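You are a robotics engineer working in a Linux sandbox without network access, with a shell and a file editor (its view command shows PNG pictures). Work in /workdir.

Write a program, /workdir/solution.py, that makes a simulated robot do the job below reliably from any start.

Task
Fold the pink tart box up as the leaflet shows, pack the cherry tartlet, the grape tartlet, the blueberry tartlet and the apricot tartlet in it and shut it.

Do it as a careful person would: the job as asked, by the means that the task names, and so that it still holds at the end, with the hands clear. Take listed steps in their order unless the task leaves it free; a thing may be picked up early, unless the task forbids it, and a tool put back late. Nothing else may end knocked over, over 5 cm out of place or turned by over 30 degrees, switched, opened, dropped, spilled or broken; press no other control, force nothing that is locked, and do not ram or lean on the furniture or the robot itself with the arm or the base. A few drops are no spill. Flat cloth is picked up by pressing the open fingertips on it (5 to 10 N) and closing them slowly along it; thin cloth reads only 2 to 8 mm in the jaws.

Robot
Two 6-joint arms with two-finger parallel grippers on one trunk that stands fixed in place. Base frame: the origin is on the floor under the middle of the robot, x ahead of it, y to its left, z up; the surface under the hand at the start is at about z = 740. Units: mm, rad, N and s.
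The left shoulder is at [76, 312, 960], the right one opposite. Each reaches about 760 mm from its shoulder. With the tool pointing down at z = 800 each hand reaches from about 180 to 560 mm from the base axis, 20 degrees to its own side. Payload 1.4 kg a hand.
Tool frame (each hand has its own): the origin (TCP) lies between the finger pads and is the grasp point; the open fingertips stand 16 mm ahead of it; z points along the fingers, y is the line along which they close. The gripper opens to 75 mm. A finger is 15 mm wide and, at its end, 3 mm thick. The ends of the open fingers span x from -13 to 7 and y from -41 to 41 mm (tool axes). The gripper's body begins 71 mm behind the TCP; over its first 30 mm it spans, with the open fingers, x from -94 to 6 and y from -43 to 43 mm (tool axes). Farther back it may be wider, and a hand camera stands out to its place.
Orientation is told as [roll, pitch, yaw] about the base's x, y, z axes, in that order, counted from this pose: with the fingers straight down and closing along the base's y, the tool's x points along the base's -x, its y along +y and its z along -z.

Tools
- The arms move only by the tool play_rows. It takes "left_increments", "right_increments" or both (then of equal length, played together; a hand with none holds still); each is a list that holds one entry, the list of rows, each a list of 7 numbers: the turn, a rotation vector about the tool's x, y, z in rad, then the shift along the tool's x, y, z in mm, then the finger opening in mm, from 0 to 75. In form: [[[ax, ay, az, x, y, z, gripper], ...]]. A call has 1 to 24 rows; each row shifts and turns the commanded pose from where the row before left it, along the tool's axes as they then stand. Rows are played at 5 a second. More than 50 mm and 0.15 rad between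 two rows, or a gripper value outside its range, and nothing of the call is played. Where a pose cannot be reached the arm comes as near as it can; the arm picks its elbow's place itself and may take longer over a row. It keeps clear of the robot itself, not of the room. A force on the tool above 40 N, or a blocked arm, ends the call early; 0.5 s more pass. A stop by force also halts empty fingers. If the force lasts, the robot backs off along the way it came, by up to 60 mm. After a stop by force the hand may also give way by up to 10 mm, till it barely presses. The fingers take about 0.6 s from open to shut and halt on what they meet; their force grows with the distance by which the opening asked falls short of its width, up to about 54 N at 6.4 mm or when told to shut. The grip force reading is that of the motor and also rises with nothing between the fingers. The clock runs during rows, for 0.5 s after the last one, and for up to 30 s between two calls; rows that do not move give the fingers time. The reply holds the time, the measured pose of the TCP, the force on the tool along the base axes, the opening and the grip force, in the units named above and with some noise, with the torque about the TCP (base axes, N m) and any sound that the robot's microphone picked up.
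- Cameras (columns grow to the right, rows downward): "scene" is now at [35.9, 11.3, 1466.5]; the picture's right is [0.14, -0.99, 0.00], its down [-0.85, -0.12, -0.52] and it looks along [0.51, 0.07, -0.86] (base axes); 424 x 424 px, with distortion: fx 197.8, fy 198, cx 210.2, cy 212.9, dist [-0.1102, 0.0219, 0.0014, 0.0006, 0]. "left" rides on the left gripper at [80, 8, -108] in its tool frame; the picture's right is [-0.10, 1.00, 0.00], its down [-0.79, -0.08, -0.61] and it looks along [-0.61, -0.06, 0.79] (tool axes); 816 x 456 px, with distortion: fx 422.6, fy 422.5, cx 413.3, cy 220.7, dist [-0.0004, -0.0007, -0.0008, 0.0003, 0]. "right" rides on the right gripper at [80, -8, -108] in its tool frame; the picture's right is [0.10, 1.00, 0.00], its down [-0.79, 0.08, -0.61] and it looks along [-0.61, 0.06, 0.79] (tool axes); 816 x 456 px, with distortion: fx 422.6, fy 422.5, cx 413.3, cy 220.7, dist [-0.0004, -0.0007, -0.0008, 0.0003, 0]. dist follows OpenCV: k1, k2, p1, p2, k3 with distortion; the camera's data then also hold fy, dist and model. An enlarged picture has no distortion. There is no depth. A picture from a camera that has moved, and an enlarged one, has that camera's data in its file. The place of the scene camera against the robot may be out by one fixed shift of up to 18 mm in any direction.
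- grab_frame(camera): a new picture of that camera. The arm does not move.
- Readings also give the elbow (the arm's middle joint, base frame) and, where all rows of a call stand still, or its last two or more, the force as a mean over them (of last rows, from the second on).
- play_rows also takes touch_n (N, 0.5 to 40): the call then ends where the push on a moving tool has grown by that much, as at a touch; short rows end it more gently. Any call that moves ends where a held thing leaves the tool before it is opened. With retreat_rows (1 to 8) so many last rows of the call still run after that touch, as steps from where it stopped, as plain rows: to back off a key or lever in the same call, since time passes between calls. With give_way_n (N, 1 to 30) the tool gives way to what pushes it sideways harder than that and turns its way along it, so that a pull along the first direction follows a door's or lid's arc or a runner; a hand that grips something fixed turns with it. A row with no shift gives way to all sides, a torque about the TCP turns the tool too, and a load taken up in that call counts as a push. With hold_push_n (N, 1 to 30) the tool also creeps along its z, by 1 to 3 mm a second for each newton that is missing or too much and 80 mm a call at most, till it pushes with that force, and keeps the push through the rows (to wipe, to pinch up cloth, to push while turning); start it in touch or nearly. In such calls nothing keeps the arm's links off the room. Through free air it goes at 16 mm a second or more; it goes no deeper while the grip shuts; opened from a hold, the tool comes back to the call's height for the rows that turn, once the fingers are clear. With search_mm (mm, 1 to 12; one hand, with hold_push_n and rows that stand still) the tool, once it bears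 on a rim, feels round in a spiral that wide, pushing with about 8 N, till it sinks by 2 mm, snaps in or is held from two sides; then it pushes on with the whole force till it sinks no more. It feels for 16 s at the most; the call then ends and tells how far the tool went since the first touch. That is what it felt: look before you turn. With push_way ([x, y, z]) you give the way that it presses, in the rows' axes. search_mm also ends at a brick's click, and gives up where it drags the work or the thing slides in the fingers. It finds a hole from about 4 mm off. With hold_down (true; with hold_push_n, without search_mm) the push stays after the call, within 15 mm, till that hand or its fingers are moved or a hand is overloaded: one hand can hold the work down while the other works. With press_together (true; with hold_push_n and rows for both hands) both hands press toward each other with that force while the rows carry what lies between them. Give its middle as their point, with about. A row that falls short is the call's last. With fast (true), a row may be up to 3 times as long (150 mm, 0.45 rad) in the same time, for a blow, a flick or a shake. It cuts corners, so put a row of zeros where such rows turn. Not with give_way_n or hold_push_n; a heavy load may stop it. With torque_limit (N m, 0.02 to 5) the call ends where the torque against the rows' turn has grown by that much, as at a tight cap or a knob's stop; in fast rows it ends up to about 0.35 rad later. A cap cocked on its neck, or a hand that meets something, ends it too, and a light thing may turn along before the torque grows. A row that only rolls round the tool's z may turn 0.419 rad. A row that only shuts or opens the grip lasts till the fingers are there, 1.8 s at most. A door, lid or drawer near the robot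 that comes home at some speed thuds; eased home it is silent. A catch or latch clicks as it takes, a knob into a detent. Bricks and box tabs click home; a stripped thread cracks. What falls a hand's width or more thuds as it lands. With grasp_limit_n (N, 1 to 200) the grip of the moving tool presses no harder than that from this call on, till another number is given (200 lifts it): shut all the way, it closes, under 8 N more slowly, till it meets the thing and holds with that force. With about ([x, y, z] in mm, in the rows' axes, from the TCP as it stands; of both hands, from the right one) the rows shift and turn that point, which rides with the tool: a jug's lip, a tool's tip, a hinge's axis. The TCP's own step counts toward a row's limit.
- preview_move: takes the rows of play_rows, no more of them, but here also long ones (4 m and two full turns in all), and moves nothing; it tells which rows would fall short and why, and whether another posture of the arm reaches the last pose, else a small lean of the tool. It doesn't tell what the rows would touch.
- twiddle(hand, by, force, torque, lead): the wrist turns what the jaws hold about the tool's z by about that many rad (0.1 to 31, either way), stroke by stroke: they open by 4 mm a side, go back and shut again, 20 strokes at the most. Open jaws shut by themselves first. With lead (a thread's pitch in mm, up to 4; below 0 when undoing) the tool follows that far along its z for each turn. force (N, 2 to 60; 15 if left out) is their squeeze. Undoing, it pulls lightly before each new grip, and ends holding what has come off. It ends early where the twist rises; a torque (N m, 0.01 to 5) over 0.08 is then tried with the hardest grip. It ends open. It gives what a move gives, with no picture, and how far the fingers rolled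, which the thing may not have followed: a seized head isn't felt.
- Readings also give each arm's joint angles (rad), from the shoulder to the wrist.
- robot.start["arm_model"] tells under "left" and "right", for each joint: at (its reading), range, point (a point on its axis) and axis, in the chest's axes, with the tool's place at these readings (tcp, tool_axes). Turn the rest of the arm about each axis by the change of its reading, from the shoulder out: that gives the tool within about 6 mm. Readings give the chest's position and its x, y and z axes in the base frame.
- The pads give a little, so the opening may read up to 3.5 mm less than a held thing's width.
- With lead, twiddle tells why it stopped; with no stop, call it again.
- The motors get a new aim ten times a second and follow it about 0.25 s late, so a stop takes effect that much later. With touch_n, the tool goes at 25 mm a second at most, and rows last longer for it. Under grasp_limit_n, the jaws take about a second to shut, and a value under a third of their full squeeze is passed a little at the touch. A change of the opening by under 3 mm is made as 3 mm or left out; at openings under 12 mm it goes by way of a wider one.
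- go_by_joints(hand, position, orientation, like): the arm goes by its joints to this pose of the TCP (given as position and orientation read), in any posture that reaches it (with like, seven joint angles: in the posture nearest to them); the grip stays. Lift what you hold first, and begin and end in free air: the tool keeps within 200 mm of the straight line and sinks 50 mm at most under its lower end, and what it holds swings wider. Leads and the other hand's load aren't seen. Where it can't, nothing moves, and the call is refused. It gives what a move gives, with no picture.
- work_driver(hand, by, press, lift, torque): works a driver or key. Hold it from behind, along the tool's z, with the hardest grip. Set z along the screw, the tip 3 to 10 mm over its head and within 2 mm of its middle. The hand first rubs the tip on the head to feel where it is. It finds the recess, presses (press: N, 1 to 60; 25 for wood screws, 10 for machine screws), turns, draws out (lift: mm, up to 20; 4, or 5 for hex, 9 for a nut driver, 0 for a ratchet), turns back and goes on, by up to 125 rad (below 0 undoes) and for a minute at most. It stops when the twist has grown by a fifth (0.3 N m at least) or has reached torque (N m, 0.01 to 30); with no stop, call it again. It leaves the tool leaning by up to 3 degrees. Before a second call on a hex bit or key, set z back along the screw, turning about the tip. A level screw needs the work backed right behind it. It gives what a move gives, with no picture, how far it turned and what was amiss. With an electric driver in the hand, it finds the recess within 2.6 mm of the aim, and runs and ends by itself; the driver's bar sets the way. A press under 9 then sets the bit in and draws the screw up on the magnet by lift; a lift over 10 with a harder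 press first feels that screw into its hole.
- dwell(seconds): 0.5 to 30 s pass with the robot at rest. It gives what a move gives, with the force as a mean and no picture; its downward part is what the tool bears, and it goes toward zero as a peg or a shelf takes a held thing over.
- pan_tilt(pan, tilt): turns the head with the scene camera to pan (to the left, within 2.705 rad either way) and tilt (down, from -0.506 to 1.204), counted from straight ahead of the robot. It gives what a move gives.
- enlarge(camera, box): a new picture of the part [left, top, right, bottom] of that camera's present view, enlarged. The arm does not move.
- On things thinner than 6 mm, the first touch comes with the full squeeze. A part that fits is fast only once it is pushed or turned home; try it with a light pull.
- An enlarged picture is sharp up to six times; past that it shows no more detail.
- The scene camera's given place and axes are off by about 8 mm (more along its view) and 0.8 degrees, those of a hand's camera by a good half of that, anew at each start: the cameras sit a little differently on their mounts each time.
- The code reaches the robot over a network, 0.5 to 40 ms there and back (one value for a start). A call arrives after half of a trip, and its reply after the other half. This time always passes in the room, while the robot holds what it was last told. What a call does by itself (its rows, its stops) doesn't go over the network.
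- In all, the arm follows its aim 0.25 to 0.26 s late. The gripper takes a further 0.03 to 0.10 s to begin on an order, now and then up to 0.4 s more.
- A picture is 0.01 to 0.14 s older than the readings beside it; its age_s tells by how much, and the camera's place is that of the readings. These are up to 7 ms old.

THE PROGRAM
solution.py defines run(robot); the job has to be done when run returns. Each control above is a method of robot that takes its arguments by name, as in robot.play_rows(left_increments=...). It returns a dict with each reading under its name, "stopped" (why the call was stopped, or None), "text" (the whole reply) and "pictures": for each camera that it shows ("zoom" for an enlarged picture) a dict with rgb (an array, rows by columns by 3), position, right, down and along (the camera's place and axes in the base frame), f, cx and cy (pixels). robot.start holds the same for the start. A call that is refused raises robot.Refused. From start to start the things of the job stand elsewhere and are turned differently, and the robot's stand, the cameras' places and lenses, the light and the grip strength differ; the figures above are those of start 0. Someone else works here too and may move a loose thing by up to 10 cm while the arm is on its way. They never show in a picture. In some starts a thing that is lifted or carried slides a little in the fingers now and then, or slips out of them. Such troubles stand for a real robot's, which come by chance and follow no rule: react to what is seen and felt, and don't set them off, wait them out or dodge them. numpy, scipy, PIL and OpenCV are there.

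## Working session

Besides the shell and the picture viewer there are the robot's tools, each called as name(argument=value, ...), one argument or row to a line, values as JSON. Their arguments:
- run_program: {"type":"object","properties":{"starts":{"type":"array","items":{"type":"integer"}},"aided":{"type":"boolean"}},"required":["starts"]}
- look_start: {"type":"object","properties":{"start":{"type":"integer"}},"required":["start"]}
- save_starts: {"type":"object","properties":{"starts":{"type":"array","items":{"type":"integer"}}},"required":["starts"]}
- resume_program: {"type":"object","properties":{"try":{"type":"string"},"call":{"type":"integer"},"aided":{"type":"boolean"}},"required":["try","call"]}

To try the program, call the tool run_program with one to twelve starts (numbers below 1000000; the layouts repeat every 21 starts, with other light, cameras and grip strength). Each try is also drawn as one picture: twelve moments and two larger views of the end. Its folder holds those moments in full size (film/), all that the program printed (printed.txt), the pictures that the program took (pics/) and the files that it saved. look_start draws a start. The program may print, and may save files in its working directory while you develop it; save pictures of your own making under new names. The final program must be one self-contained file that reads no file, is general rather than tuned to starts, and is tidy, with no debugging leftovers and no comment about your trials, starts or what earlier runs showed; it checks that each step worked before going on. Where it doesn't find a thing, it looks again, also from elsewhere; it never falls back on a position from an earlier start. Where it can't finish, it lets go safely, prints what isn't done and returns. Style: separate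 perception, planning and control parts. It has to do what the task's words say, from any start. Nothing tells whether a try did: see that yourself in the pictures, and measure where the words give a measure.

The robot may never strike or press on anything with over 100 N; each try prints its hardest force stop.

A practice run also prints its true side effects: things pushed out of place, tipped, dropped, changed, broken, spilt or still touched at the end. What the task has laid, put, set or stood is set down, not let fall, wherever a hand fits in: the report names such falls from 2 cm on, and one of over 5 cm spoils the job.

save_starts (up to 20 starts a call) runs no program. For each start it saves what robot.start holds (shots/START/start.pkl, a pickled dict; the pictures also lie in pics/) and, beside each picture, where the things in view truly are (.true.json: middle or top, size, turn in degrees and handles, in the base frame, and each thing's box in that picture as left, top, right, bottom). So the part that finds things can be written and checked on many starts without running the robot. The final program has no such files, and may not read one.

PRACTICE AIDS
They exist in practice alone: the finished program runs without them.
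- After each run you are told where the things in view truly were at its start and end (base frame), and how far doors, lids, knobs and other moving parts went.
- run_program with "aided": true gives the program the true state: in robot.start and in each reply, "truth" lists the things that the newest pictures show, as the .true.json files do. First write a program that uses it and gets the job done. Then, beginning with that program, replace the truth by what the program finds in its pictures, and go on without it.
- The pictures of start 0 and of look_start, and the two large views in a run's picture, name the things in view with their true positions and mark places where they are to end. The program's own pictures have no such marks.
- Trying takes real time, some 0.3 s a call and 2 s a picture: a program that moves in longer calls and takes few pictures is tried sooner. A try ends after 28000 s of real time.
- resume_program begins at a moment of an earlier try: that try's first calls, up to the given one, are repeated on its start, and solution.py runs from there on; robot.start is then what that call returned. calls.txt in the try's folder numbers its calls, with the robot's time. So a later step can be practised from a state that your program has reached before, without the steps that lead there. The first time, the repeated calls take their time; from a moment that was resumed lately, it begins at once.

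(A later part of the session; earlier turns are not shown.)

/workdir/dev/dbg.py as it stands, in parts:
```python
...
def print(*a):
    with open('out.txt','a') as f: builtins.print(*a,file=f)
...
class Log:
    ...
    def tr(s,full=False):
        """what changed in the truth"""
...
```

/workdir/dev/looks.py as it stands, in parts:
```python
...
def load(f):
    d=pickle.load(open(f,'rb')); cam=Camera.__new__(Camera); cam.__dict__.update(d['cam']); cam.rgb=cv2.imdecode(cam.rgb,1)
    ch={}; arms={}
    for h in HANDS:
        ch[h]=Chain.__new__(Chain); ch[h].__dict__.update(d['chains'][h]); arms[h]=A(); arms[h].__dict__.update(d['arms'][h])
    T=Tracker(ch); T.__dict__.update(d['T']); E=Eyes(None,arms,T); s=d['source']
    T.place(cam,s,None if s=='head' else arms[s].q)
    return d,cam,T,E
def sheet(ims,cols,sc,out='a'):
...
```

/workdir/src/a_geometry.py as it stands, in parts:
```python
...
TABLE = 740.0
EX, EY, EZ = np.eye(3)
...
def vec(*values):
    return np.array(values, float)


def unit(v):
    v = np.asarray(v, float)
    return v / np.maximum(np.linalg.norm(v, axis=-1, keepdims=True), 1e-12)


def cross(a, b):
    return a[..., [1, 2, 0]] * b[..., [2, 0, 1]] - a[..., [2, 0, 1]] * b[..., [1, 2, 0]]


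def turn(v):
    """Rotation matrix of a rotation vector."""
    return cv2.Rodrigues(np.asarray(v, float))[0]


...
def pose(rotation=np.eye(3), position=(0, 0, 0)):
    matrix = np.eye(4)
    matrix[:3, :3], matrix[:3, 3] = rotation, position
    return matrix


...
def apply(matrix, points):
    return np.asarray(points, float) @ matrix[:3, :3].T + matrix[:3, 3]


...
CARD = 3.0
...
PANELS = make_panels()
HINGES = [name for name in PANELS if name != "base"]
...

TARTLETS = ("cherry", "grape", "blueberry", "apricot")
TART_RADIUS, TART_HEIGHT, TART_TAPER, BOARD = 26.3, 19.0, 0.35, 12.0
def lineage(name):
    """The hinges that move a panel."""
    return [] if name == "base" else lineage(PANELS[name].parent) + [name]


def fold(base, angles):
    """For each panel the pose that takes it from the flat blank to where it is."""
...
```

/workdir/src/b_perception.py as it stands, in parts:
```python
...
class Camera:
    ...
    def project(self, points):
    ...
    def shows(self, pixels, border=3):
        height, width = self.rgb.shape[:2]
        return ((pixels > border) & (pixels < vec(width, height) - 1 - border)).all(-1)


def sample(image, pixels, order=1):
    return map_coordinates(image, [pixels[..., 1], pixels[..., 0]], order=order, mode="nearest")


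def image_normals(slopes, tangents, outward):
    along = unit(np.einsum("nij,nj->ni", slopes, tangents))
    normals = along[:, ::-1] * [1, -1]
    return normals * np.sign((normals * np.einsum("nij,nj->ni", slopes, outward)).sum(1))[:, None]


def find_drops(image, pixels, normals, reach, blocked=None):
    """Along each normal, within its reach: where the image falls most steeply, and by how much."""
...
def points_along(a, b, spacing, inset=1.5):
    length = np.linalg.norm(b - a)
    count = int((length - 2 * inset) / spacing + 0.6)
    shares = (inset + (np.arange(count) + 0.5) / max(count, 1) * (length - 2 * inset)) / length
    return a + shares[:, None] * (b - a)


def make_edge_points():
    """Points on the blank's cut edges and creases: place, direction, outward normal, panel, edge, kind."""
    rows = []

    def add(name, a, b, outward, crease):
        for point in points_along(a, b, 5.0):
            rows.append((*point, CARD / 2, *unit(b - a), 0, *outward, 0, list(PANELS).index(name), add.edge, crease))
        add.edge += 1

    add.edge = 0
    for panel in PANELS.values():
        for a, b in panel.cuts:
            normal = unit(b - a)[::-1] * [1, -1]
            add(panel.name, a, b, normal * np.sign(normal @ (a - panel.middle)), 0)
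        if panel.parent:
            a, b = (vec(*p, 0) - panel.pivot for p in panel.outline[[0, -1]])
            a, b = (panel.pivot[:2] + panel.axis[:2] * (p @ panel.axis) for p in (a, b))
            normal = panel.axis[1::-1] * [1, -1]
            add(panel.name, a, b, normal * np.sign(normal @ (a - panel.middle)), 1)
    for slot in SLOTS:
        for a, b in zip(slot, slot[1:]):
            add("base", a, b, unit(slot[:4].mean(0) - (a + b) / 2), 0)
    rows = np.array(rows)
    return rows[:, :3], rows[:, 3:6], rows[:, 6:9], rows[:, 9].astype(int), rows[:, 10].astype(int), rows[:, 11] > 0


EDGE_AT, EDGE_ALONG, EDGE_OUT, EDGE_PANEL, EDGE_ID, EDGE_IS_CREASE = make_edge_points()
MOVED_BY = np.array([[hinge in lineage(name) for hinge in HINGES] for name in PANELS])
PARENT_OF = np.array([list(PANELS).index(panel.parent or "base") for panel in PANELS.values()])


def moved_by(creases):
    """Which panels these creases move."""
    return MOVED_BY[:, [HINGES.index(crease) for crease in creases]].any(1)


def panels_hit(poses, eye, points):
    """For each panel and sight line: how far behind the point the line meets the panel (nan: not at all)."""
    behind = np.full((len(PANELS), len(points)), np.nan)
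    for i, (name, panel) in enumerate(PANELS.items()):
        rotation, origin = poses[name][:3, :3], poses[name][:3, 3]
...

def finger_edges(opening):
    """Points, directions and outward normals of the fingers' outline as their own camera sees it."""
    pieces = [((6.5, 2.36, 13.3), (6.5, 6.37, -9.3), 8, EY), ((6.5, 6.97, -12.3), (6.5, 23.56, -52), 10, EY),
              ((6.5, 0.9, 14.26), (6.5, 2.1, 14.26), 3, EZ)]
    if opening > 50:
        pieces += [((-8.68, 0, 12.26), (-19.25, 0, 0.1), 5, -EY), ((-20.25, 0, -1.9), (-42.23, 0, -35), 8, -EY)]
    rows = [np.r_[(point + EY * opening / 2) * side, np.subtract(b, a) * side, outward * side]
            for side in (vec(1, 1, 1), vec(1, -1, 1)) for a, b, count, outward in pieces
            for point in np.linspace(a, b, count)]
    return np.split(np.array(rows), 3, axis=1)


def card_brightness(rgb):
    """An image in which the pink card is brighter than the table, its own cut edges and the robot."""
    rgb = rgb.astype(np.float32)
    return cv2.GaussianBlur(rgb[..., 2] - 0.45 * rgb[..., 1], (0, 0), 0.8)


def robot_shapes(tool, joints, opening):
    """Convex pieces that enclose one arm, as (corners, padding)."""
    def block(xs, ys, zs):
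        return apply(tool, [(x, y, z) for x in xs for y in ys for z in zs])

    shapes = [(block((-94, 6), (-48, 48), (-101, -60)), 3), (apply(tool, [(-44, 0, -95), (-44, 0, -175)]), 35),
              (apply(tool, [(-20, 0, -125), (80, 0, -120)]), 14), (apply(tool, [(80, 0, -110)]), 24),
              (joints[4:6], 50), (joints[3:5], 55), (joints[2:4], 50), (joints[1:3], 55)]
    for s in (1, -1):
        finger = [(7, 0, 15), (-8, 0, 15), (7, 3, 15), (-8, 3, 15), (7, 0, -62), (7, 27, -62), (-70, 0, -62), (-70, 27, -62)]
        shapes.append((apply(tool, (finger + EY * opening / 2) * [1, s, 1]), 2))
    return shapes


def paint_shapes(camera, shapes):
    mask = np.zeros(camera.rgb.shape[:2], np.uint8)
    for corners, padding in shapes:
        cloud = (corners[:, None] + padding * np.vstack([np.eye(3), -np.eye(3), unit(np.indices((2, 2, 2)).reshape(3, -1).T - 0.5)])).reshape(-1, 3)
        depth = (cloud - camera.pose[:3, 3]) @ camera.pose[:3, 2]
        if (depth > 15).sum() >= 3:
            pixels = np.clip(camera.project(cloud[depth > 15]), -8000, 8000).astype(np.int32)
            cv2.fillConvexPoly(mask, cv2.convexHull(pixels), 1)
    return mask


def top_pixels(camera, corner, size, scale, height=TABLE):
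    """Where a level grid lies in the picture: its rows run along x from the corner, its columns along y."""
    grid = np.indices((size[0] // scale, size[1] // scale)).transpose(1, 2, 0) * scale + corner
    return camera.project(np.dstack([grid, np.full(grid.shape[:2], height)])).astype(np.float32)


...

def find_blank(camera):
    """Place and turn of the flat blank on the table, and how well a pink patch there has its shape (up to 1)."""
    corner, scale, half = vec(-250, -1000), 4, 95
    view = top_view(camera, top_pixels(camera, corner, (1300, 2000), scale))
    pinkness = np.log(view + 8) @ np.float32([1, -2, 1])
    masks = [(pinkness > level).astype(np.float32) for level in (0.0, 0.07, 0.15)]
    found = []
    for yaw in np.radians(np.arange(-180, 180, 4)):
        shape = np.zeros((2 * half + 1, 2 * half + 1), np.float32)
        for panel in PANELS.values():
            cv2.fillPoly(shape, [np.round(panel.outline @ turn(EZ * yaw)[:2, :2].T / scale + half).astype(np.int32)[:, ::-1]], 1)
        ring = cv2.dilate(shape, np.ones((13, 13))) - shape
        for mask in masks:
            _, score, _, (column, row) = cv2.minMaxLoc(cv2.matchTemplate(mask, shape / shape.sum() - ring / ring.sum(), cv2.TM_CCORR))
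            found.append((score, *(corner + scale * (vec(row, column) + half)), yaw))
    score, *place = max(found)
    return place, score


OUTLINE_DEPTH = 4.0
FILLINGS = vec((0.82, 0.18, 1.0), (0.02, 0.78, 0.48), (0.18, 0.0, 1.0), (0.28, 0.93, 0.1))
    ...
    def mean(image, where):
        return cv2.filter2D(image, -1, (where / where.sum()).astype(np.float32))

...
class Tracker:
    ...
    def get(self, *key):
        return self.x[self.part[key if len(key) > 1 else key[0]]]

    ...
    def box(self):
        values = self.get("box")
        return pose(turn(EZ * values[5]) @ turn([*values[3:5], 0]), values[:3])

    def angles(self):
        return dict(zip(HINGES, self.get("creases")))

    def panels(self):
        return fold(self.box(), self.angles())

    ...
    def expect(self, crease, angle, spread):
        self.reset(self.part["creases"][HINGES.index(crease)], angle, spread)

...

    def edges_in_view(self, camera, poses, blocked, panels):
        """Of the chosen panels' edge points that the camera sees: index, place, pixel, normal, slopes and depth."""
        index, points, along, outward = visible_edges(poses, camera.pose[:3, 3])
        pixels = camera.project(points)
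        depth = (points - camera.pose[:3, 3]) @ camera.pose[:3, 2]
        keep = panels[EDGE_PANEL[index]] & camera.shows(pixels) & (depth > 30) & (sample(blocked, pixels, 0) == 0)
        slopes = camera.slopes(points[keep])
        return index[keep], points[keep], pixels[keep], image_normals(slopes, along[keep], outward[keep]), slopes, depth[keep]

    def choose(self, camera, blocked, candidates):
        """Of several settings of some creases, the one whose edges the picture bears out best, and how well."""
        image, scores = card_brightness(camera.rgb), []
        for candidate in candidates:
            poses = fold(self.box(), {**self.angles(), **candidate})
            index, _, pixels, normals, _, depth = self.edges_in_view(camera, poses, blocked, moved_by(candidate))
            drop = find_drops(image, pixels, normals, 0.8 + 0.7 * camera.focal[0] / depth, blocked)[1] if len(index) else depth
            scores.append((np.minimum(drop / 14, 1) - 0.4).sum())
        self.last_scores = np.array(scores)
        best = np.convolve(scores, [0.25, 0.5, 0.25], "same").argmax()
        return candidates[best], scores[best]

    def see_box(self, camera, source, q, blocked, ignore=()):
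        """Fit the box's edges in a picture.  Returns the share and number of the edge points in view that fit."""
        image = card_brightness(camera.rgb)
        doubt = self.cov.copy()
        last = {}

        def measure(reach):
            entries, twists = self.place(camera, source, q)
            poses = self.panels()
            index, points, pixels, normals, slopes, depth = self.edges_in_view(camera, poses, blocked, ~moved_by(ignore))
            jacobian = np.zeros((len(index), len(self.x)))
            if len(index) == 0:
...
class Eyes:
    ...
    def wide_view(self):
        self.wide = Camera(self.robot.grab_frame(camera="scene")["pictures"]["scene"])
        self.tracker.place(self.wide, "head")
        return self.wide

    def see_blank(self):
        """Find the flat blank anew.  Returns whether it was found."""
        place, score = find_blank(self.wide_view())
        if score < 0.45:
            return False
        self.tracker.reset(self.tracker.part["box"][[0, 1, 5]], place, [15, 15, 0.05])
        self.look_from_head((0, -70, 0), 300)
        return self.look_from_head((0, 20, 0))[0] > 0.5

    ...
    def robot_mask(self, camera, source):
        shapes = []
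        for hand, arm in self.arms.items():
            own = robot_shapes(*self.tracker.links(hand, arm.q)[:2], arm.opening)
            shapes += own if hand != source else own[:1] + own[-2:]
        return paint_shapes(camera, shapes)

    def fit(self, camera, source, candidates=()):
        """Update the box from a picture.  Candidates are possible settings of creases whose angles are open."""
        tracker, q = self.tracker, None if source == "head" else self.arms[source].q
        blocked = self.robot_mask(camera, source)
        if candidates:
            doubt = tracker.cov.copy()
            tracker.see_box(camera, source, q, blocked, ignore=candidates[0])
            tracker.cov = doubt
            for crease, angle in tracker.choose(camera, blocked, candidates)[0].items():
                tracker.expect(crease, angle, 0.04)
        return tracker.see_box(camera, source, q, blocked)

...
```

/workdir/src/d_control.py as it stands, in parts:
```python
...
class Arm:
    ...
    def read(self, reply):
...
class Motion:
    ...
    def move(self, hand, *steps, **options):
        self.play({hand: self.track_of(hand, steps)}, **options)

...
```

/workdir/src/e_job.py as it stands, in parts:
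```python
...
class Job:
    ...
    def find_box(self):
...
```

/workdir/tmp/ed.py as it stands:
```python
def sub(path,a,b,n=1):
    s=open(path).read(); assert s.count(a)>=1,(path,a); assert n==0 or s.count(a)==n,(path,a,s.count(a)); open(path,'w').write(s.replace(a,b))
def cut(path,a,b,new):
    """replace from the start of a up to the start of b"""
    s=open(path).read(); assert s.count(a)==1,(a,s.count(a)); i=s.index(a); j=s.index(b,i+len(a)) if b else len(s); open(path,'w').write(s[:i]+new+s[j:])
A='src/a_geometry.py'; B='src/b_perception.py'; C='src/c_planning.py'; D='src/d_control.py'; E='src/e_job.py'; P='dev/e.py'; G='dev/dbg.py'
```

View /workdir/tmp/a.png

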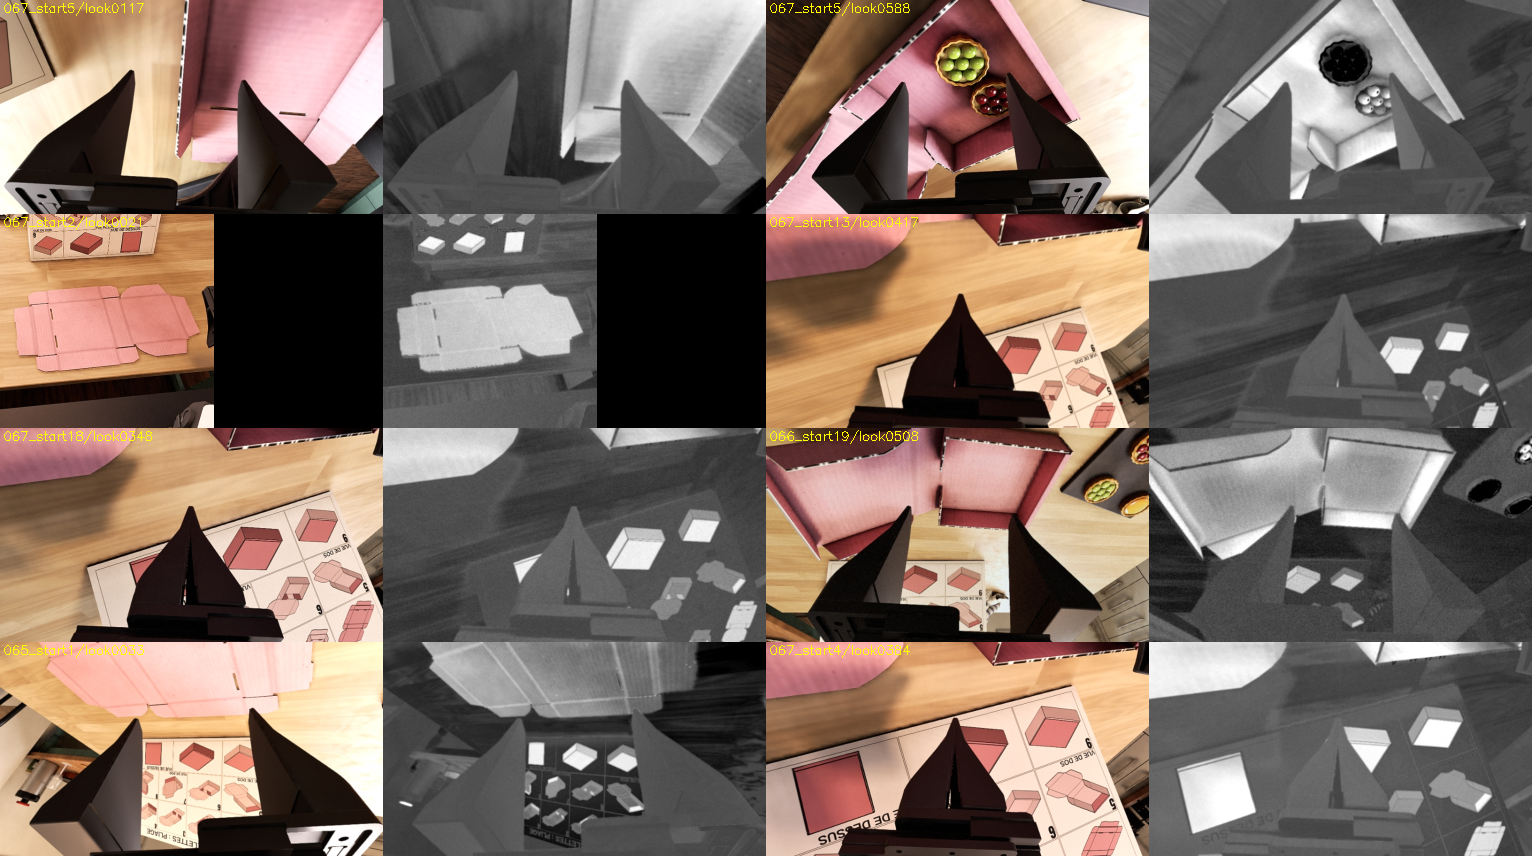

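```bash
cd /workdir && cp -r src bak/src_076 && python3 - <<'E'
exec(open('tmp/ed.py').read())
cut(B,'def make_edge_points','def finger_edges','''def make_edge_points():
    """Points on the blank's cut edges and creases: place, direction, panel, edge, kind."""
    edges = []
    for number, panel in enumerate(PANELS.values()):
        edges += [(number, a, b, False) for a, b in panel.cuts]
        if panel.parent:
            ends = [panel.pivot[:2] + panel.axis[:2] * ((end - panel.pivot[:2]) @ panel.axis[:2]) for end in panel.outline[[0, -1]]]
            edges.append((number, *ends, True))
    rows = np.array([(*point, CARD / 2, *unit(b - a), 0, number, edge, crease)
                     for edge, (number, a, b, crease) in enumerate(edges) for point in points_along(a, b, 5.0)])
    return rows[:, :3], rows[:, 3:6], rows[:, 6].astype(int), rows[:, 7].astype(int), rows[:, 8] > 0


def make_bounds():
    """The planes that enclose each panel: outward normal, distance, and whether the card is pink there."""
    bounds = []
    for panel in PANELS.values():
        planes = [(0, 0, -1, 0, 1), (0, 0, 1, CARD, 1)]
        middles = np.array([(a + b) / 2 for a, b in panel.cuts]).reshape(-1, 2)
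        planes += [(*normal, 0, limit, not (np.abs(middles @ normal - limit) < 0.5).any()) for normal, limit in zip(panel.normals, panel.limits)]
        bounds.append(planes + planes[:1] * (10 - len(planes)))
    bounds = np.array(bounds, np.float32)
    return bounds[..., :3], bounds[..., 3], bounds[..., 4] > 0


EDGE_AT, EDGE_ALONG, EDGE_PANEL, EDGE_ID, EDGE_IS_CREASE = make_edge_points()
BOUND_NORMAL, BOUND_LIMIT, BOUND_IS_PINK = make_bounds()
MOVED_BY = np.array([[hinge in lineage(name) for hinge in HINGES] for name in PANELS])


def moved_by(creases):
    """Which panels these creases move."""
    return MOVED_BY[:, [HINGES.index(crease) for crease in creases]].any(1)


def first_hits(placed, eye, points):
    """Along the sight lines to points: the panel met first, how far before the point, and whether it is pink there."""
    normals = np.einsum("pij,pbj->pbi", placed[:, :3, :3], BOUND_NORMAL).astype(np.float32)
    room = (BOUND_LIMIT - np.einsum("pbi,pi->pb", normals, eye - placed[:, :3, 3])).astype(np.float32)[..., None]
    rates = normals @ unit(points - eye).T.astype(np.float32) + np.float32(1e-9)
    entries = np.where(rates < 0, room / rates, 0)
    entry = entries.max(1)
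    entry[(entry > np.where(rates > 0, room / rates, np.inf).min(1)) | (entry <= 0)] = np.inf
    panel, line = entry.argmin(0), np.arange(len(points))
    pink = BOUND_IS_PINK[panel, entries[panel, :, line].argmax(1)] & np.isfinite(entry[panel, line])
    return panel, np.linalg.norm(points - eye, axis=1) - entry[panel, line], pink


def visible_edges(poses, camera, wanted):
    """Of the wanted edge points, those at which pink meets something else: index, place, direction, and the way out of the pink."""
    placed, eye = np.array(list(poses.values())), camera.pose[:3, 3]
    index, side = np.repeat(np.flatnonzero(wanted), 2), np.tile([[1.0], [-1.0]], (wanted.sum(), 1))
    frames, crease = placed[EDGE_PANEL[index]], EDGE_IS_CREASE[index, None]
    points = np.einsum("nij,nj->ni", frames[:, :3, :3], EDGE_AT[index]) + frames[:, :3, 3]
    along = np.einsum("nij,nj->ni", frames[:, :3, :3], EDGE_ALONG[index])
    across = unit(cross(along, points - eye))
    points += side * CARD / 2 * np.where(crease, across, frames[:, :3, 2])
    depth = (points - eye) @ camera.pose[:3, 2]
    shown = camera.shows(camera.project(points)) & (depth > 30)
    index, points, along, across, crease, depth = (values[shown] for values in (index, points, along, across, crease, depth))
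    wide = np.maximum(1.6 * depth[:, None] / camera.focal[0], np.where(crease, 1.8, 1.0))
    near = np.where(crease, wide, 0.3)
    panel, before, pink = (values.reshape(4, -1) for values in
                           first_hits(placed, eye, np.vstack([points + way * across for way in (-wide, -near, near, wide)])))
    hidden = (before > np.where(crease.T, 6, 2.5)) & (panel != EDGE_PANEL[index])
    usable = (pink[0] == pink[1]) & (pink[1] != pink[2]) & (pink[2] == pink[3]) & ~hidden[1:3].any(0)
    return index[usable], points[usable], along[usable], (across * np.where(pink[0], 1, -1)[:, None])[usable]


def outlines(poses, names=PANELS):
    """The corners of each panel."""
    return [apply(poses[name], [(*corner, z) for corner in PANELS[name].outline for z in (0, CARD)]) for name in names]


''')
cut(B,'def card_brightness','def robot_shapes','''def pinkness(rgb):
    """An image in which the card's faces are bright, and its cut edges, the table and the robot are dark."""
    return cv2.GaussianBlur(rgb.astype(np.float32) @ np.float32([1, -2, 1]), (0, 0), 0.8)


def card_odds(image, blocked):
    """From -1 where the pinkness speaks against card to 1 where it speaks for it; 0 where the robot is in the way."""
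    return np.clip((image - 20) / 12, -1, 1) * (1 - blocked)


''')
sub(B,'''        cloud = (corners[:, None] + padding * np.vstack([np.eye(3), -np.eye(3), unit(np.indices((2, 2, 2)).reshape(3, -1).T - 0.5)])).reshape(-1, 3)
''','''        cloud = (corners[:, None] + padding * BALL).reshape(-1, 3) if padding else corners
''')
sub(B,'def paint_shapes(camera, shapes):\n','BALL = np.vstack([np.eye(3), -np.eye(3), unit(np.indices((2, 2, 2)).reshape(3, -1).T - 0.5)])\n\n\ndef paint_shapes(camera, shapes):\n')
cut(B,'def find_blank','OUTLINE_DEPTH =','''def find_box(camera, blocked, near, angles, yaws):
    """Place and turn of the box on the table, and how well a pink patch there has its shape (up to 1).

    The shape is the one that the box would show near a place, with its creases at these angles.
    """
    corner, scale, half, eye = vec(-250, -1000), 4, 95, camera.pose[:3, 3]
    pixels = top_pixels(camera, corner, (1300, 2000), scale)
    view = (sample(card_odds(pinkness(camera.rgb), blocked), pixels) * camera.shows(pixels)).astype(np.float32)
    found = []
    for yaw in yaws:
        shape = np.zeros((2 * half + 1, 2 * half + 1), np.float32)
        for corners in outlines(fold(pose(turn(EZ * yaw), (*near, TABLE)), angles)):
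            shadow = eye + (corners - eye) * (TABLE - eye[2]) / (corners[:, 2:] - eye[2])
            cv2.fillConvexPoly(shape, cv2.convexHull(np.round((shadow[:, :2] - near) / scale + half).astype(np.int32)[:, ::-1]), 1)
        ring = cv2.dilate(shape, np.ones((13, 13))) - shape
        _, score, _, (column, row) = cv2.minMaxLoc(cv2.matchTemplate(view, shape / shape.sum() - ring / ring.sum(), cv2.TM_CCORR))
        found.append((score / 2, *(corner + scale * (vec(row, column) + half)), yaw))
    score, *place = max(found)
    return place, score


''')
cut(B,'    def edges_in_view','    def see_box','''    def edges_in_view(self, camera, poses, blocked, panels):
        """Of the chosen panels' edge points that the camera sees: index, place, pixel, normal, slopes and depth."""
        index, points, along, outward = visible_edges(poses, camera, panels[EDGE_PANEL])
        pixels = camera.project(points)
        keep = sample(blocked, pixels, 0) == 0
        slopes, depth = camera.slopes(points[keep]), (points[keep] - camera.pose[:3, 3]) @ camera.pose[:3, 2]
        return index[keep], points[keep], pixels[keep], image_normals(slopes, along[keep], outward[keep]), slopes, depth

    def choose(self, camera, blocked, candidates):
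        """Of several settings of some creases, the one whose area and edges the picture bears out best."""
        image, moved, scores = pinkness(camera.rgb), moved_by(candidates[0]), []
        names, poses = np.array(list(PANELS)), self.panels()
        scale = np.linalg.norm(np.vstack(outlines(poses, names[moved])).mean(0) - camera.pose[:3, 3]) / camera.focal[0]
        odds = card_odds(image, blocked | paint_shapes(camera, [(corners, 0) for corners in outlines(poses, names[~moved])]))
        for candidate in candidates:
            poses = fold(self.box(), {**self.angles(), **candidate})
            area = odds[paint_shapes(camera, [(corners, 0) for corners in outlines(poses, names[moved])]) > 0].sum() * scale ** 2
            index, _, pixels, normals, _, depth = self.edges_in_view(camera, poses, blocked, moved)
            drop = find_drops(image, pixels, normals, 0.8 + 0.9 * camera.focal[0] / depth, blocked)[1] if len(index) else depth
            scores.append(area / 25 + (np.clip(drop / 18, 0, 1) - 0.4).sum())
        self.last_scores = np.array(scores)
        return candidates[int(np.argmax(scores))]

''')
sub(B,'''        image = card_brightness(camera.rgb)
        doubt''','''        image = pinkness(camera.rgb)
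        doubt''')
sub(B,"tracker.choose(camera, blocked, candidates)[0].items()","tracker.choose(camera, blocked, candidates).items()")
sub(B,'''        place, score = find_blank(self.wide_view())
''','''        camera = self.wide_view()
        place, score = find_box(camera, self.robot_mask(camera, "head"), (400, -150), {}, np.radians(np.arange(-180, 180, 4)))
''')
s=open(A).read(); i=s.index('SLOTS = '); s=s[:i]+s[s.index('TARTLETS = ')-1:]; open(A,'w').write(s)
E
cat > dev/ev.py <<'E'
"""evaluate the saved looks: ev.py pattern [v]"""
exec(open('/workdir/dev/looks.py').read())
def ab(n): return ''.join(w[0] for w in n.split()).upper() if ' ' in n else n
def draw(T,cam):
    im=np.ascontiguousarray(cam.rgb.copy()); f=T.last_fit
    for p,ok in zip(f['pixels'],f['fits']): cv2.circle(im,tuple(np.round(p).astype(int)),2,(0,255,0) if ok else (0,0,255),-1)
    return im
def one(f):
    d,cam,T,E=load(f); t0=time.time(); c=d['candidates']; tr=d['truth']
    for k in HINGES:
        if np.isfinite(tr[k]) and not (c and k in c[0]) and abs(np.degrees(T.angles()[k])-tr[k])>2: T.expect(k,np.radians(tr[k]),0.015)
    r=E.fit(cam,d['source'],c); b=T.get('box'); tb=d['box']; g=d['job'].get('gauge')
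    e=b[[0,1,5]]-[*tb['centre'][:2],np.radians(tb['yaw']%360-180)]-(0 if g is None else g); e[2]=np.degrees(e[2])
    sc={k:(np.degrees(T.angles()[k]),tr[k]) for k in (c[0] if c else ())}
    return d,cam,T,r,e,sc,time.time()-t0
if __name__=='__main__':
    ims=[]; o=[]
    for f in sorted(glob.glob(f'/workdir/runs/{sys.argv[1]}.pkl')):
        d,cam,T,r,e,sc,dt=one(f); bad=any(abs(a-b)>4 for a,b in sc.values()) or np.abs(e).max()>4 or r[0]<0.6
        t=f"{f[-8:-4]}{d['source'][0]} {r[0]:.2f}/{r[1]}"+(f" e{e.round()}" if np.abs(e).max()>2.5 else '')+''.join(f" {ab(k)}={a:.0f}/{b:.0f}" for k,(a,b) in sc.items())
        o.append(('*' if bad else '')+t)
        if bad or len(sys.argv)>2: ims.append((t,draw(T,cam)))
    print(' | '.join(o),f'{dt:.1f}s')
    if ims: sheet(ims[:16],4,0.47)
E
python3 dev/ev.py '067_start5/look*'
```

```text
*0005h 0.78/231 e[11. 16. -1.] | 0006h 0.71/178 | *0008r 0.81/110 e[ 2. -7.  0.] | 0010r 0.70/76 | 0012r 0.91/79 | 0015r 0.73/58 | 0021h 0.67/230 | 0022h 0.63/171 | *0028h 0.58/202 | *0029h 0.55/152 | 0031l 0.85/165 | 0033l 0.86/137 | 0035l 0.94/163 | 0037l 0.85/128 | 0041r 0.76/105 | 0048r 0.82/131 NS=12/12 | *0058r 0.67/70 NS=86/29 | *0068r 0.69/75 NS=86/64 | 0070r 0.73/88 | 0077r 0.64/91 FS=7/7 | *0087r 0.52/44 FS=26/19 | 0097r 0.63/53 FS=30/29 | 0107r 0.63/57 FS=38/37 | 0117r 0.76/67 FS=66/65 | 0123r 0.77/113 | 0146r 0.73/125 NS=94/94 | 0148r 0.93/53 | *0176r 0.00/0 FS=89/85 | *0178r 0.40/2 | 0198r 0.84/52 FS=88/87 | 0206l 0.92/34 | *0222l 1.00/9 FFE=96/90 | 0232l 0.68/110 | 0248l 0.74/107 NFE=90/89 | 0258l 0.88/145 | 0282l 0.90/145 front=49/49 | 0286l 0.60/60 | 0318l 0.71/72 | 0321r 0.90/45 | 0334r 0.81/114 | 0350r 0.80/118 NBE=86/86 | 0352r 0.75/54 | *0368r 0.73/49 FBE=84/92 | 0371r 0.72/50 | *0378r 0.78/64 NW=5/13 | 0388r 0.85/57 NW=36/35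 | 0397r 0.79/68 NW=84/82 | 0404r 0.76/75 NW=98/98 | 0406r 0.85/55 | 0413r 0.86/51 FW=2/2 | 0420r 0.83/64 FW=11/12 | 0430r 0.89/55 FW=22/21 | 0440r 0.83/50 FW=28/27 | 0450r 0.88/53 FW=35/34 | 0460r 0.81/50 FW=67/67 | 0467r 0.88/100 FW=89/89 | 0474r 0.77/72 FW=96/96 | 0476r 0.75/73 | *0483r 0.52/56 e[-4. -0.  1.] flap=27/18 | *0493r 0.65/67 e[-5.  0.  1.] flap=38/34 | 0503r 0.70/83 flap=66/65 | *0507r 0.59/82 | *0530r 0.47/121 back=31/0 | *0538r 0.70/206 e[6. 3. 1.] | 0555l 0.77/89 e[-3.  2. -0.] | 0565l 0.70/66 | 0579l 0.89/190 | 0588l 0.81/175 | *0604l 0.56/58 | 0614l 0.77/70 | *0632l 0.38/38 | 0641l 0.64/120 | 0643l 0.71/129 | *0672l 0.70/62 e[-5.  2. -0.] | 0678l 0.83/101 | 0711l 0.81/77 0.1s
```

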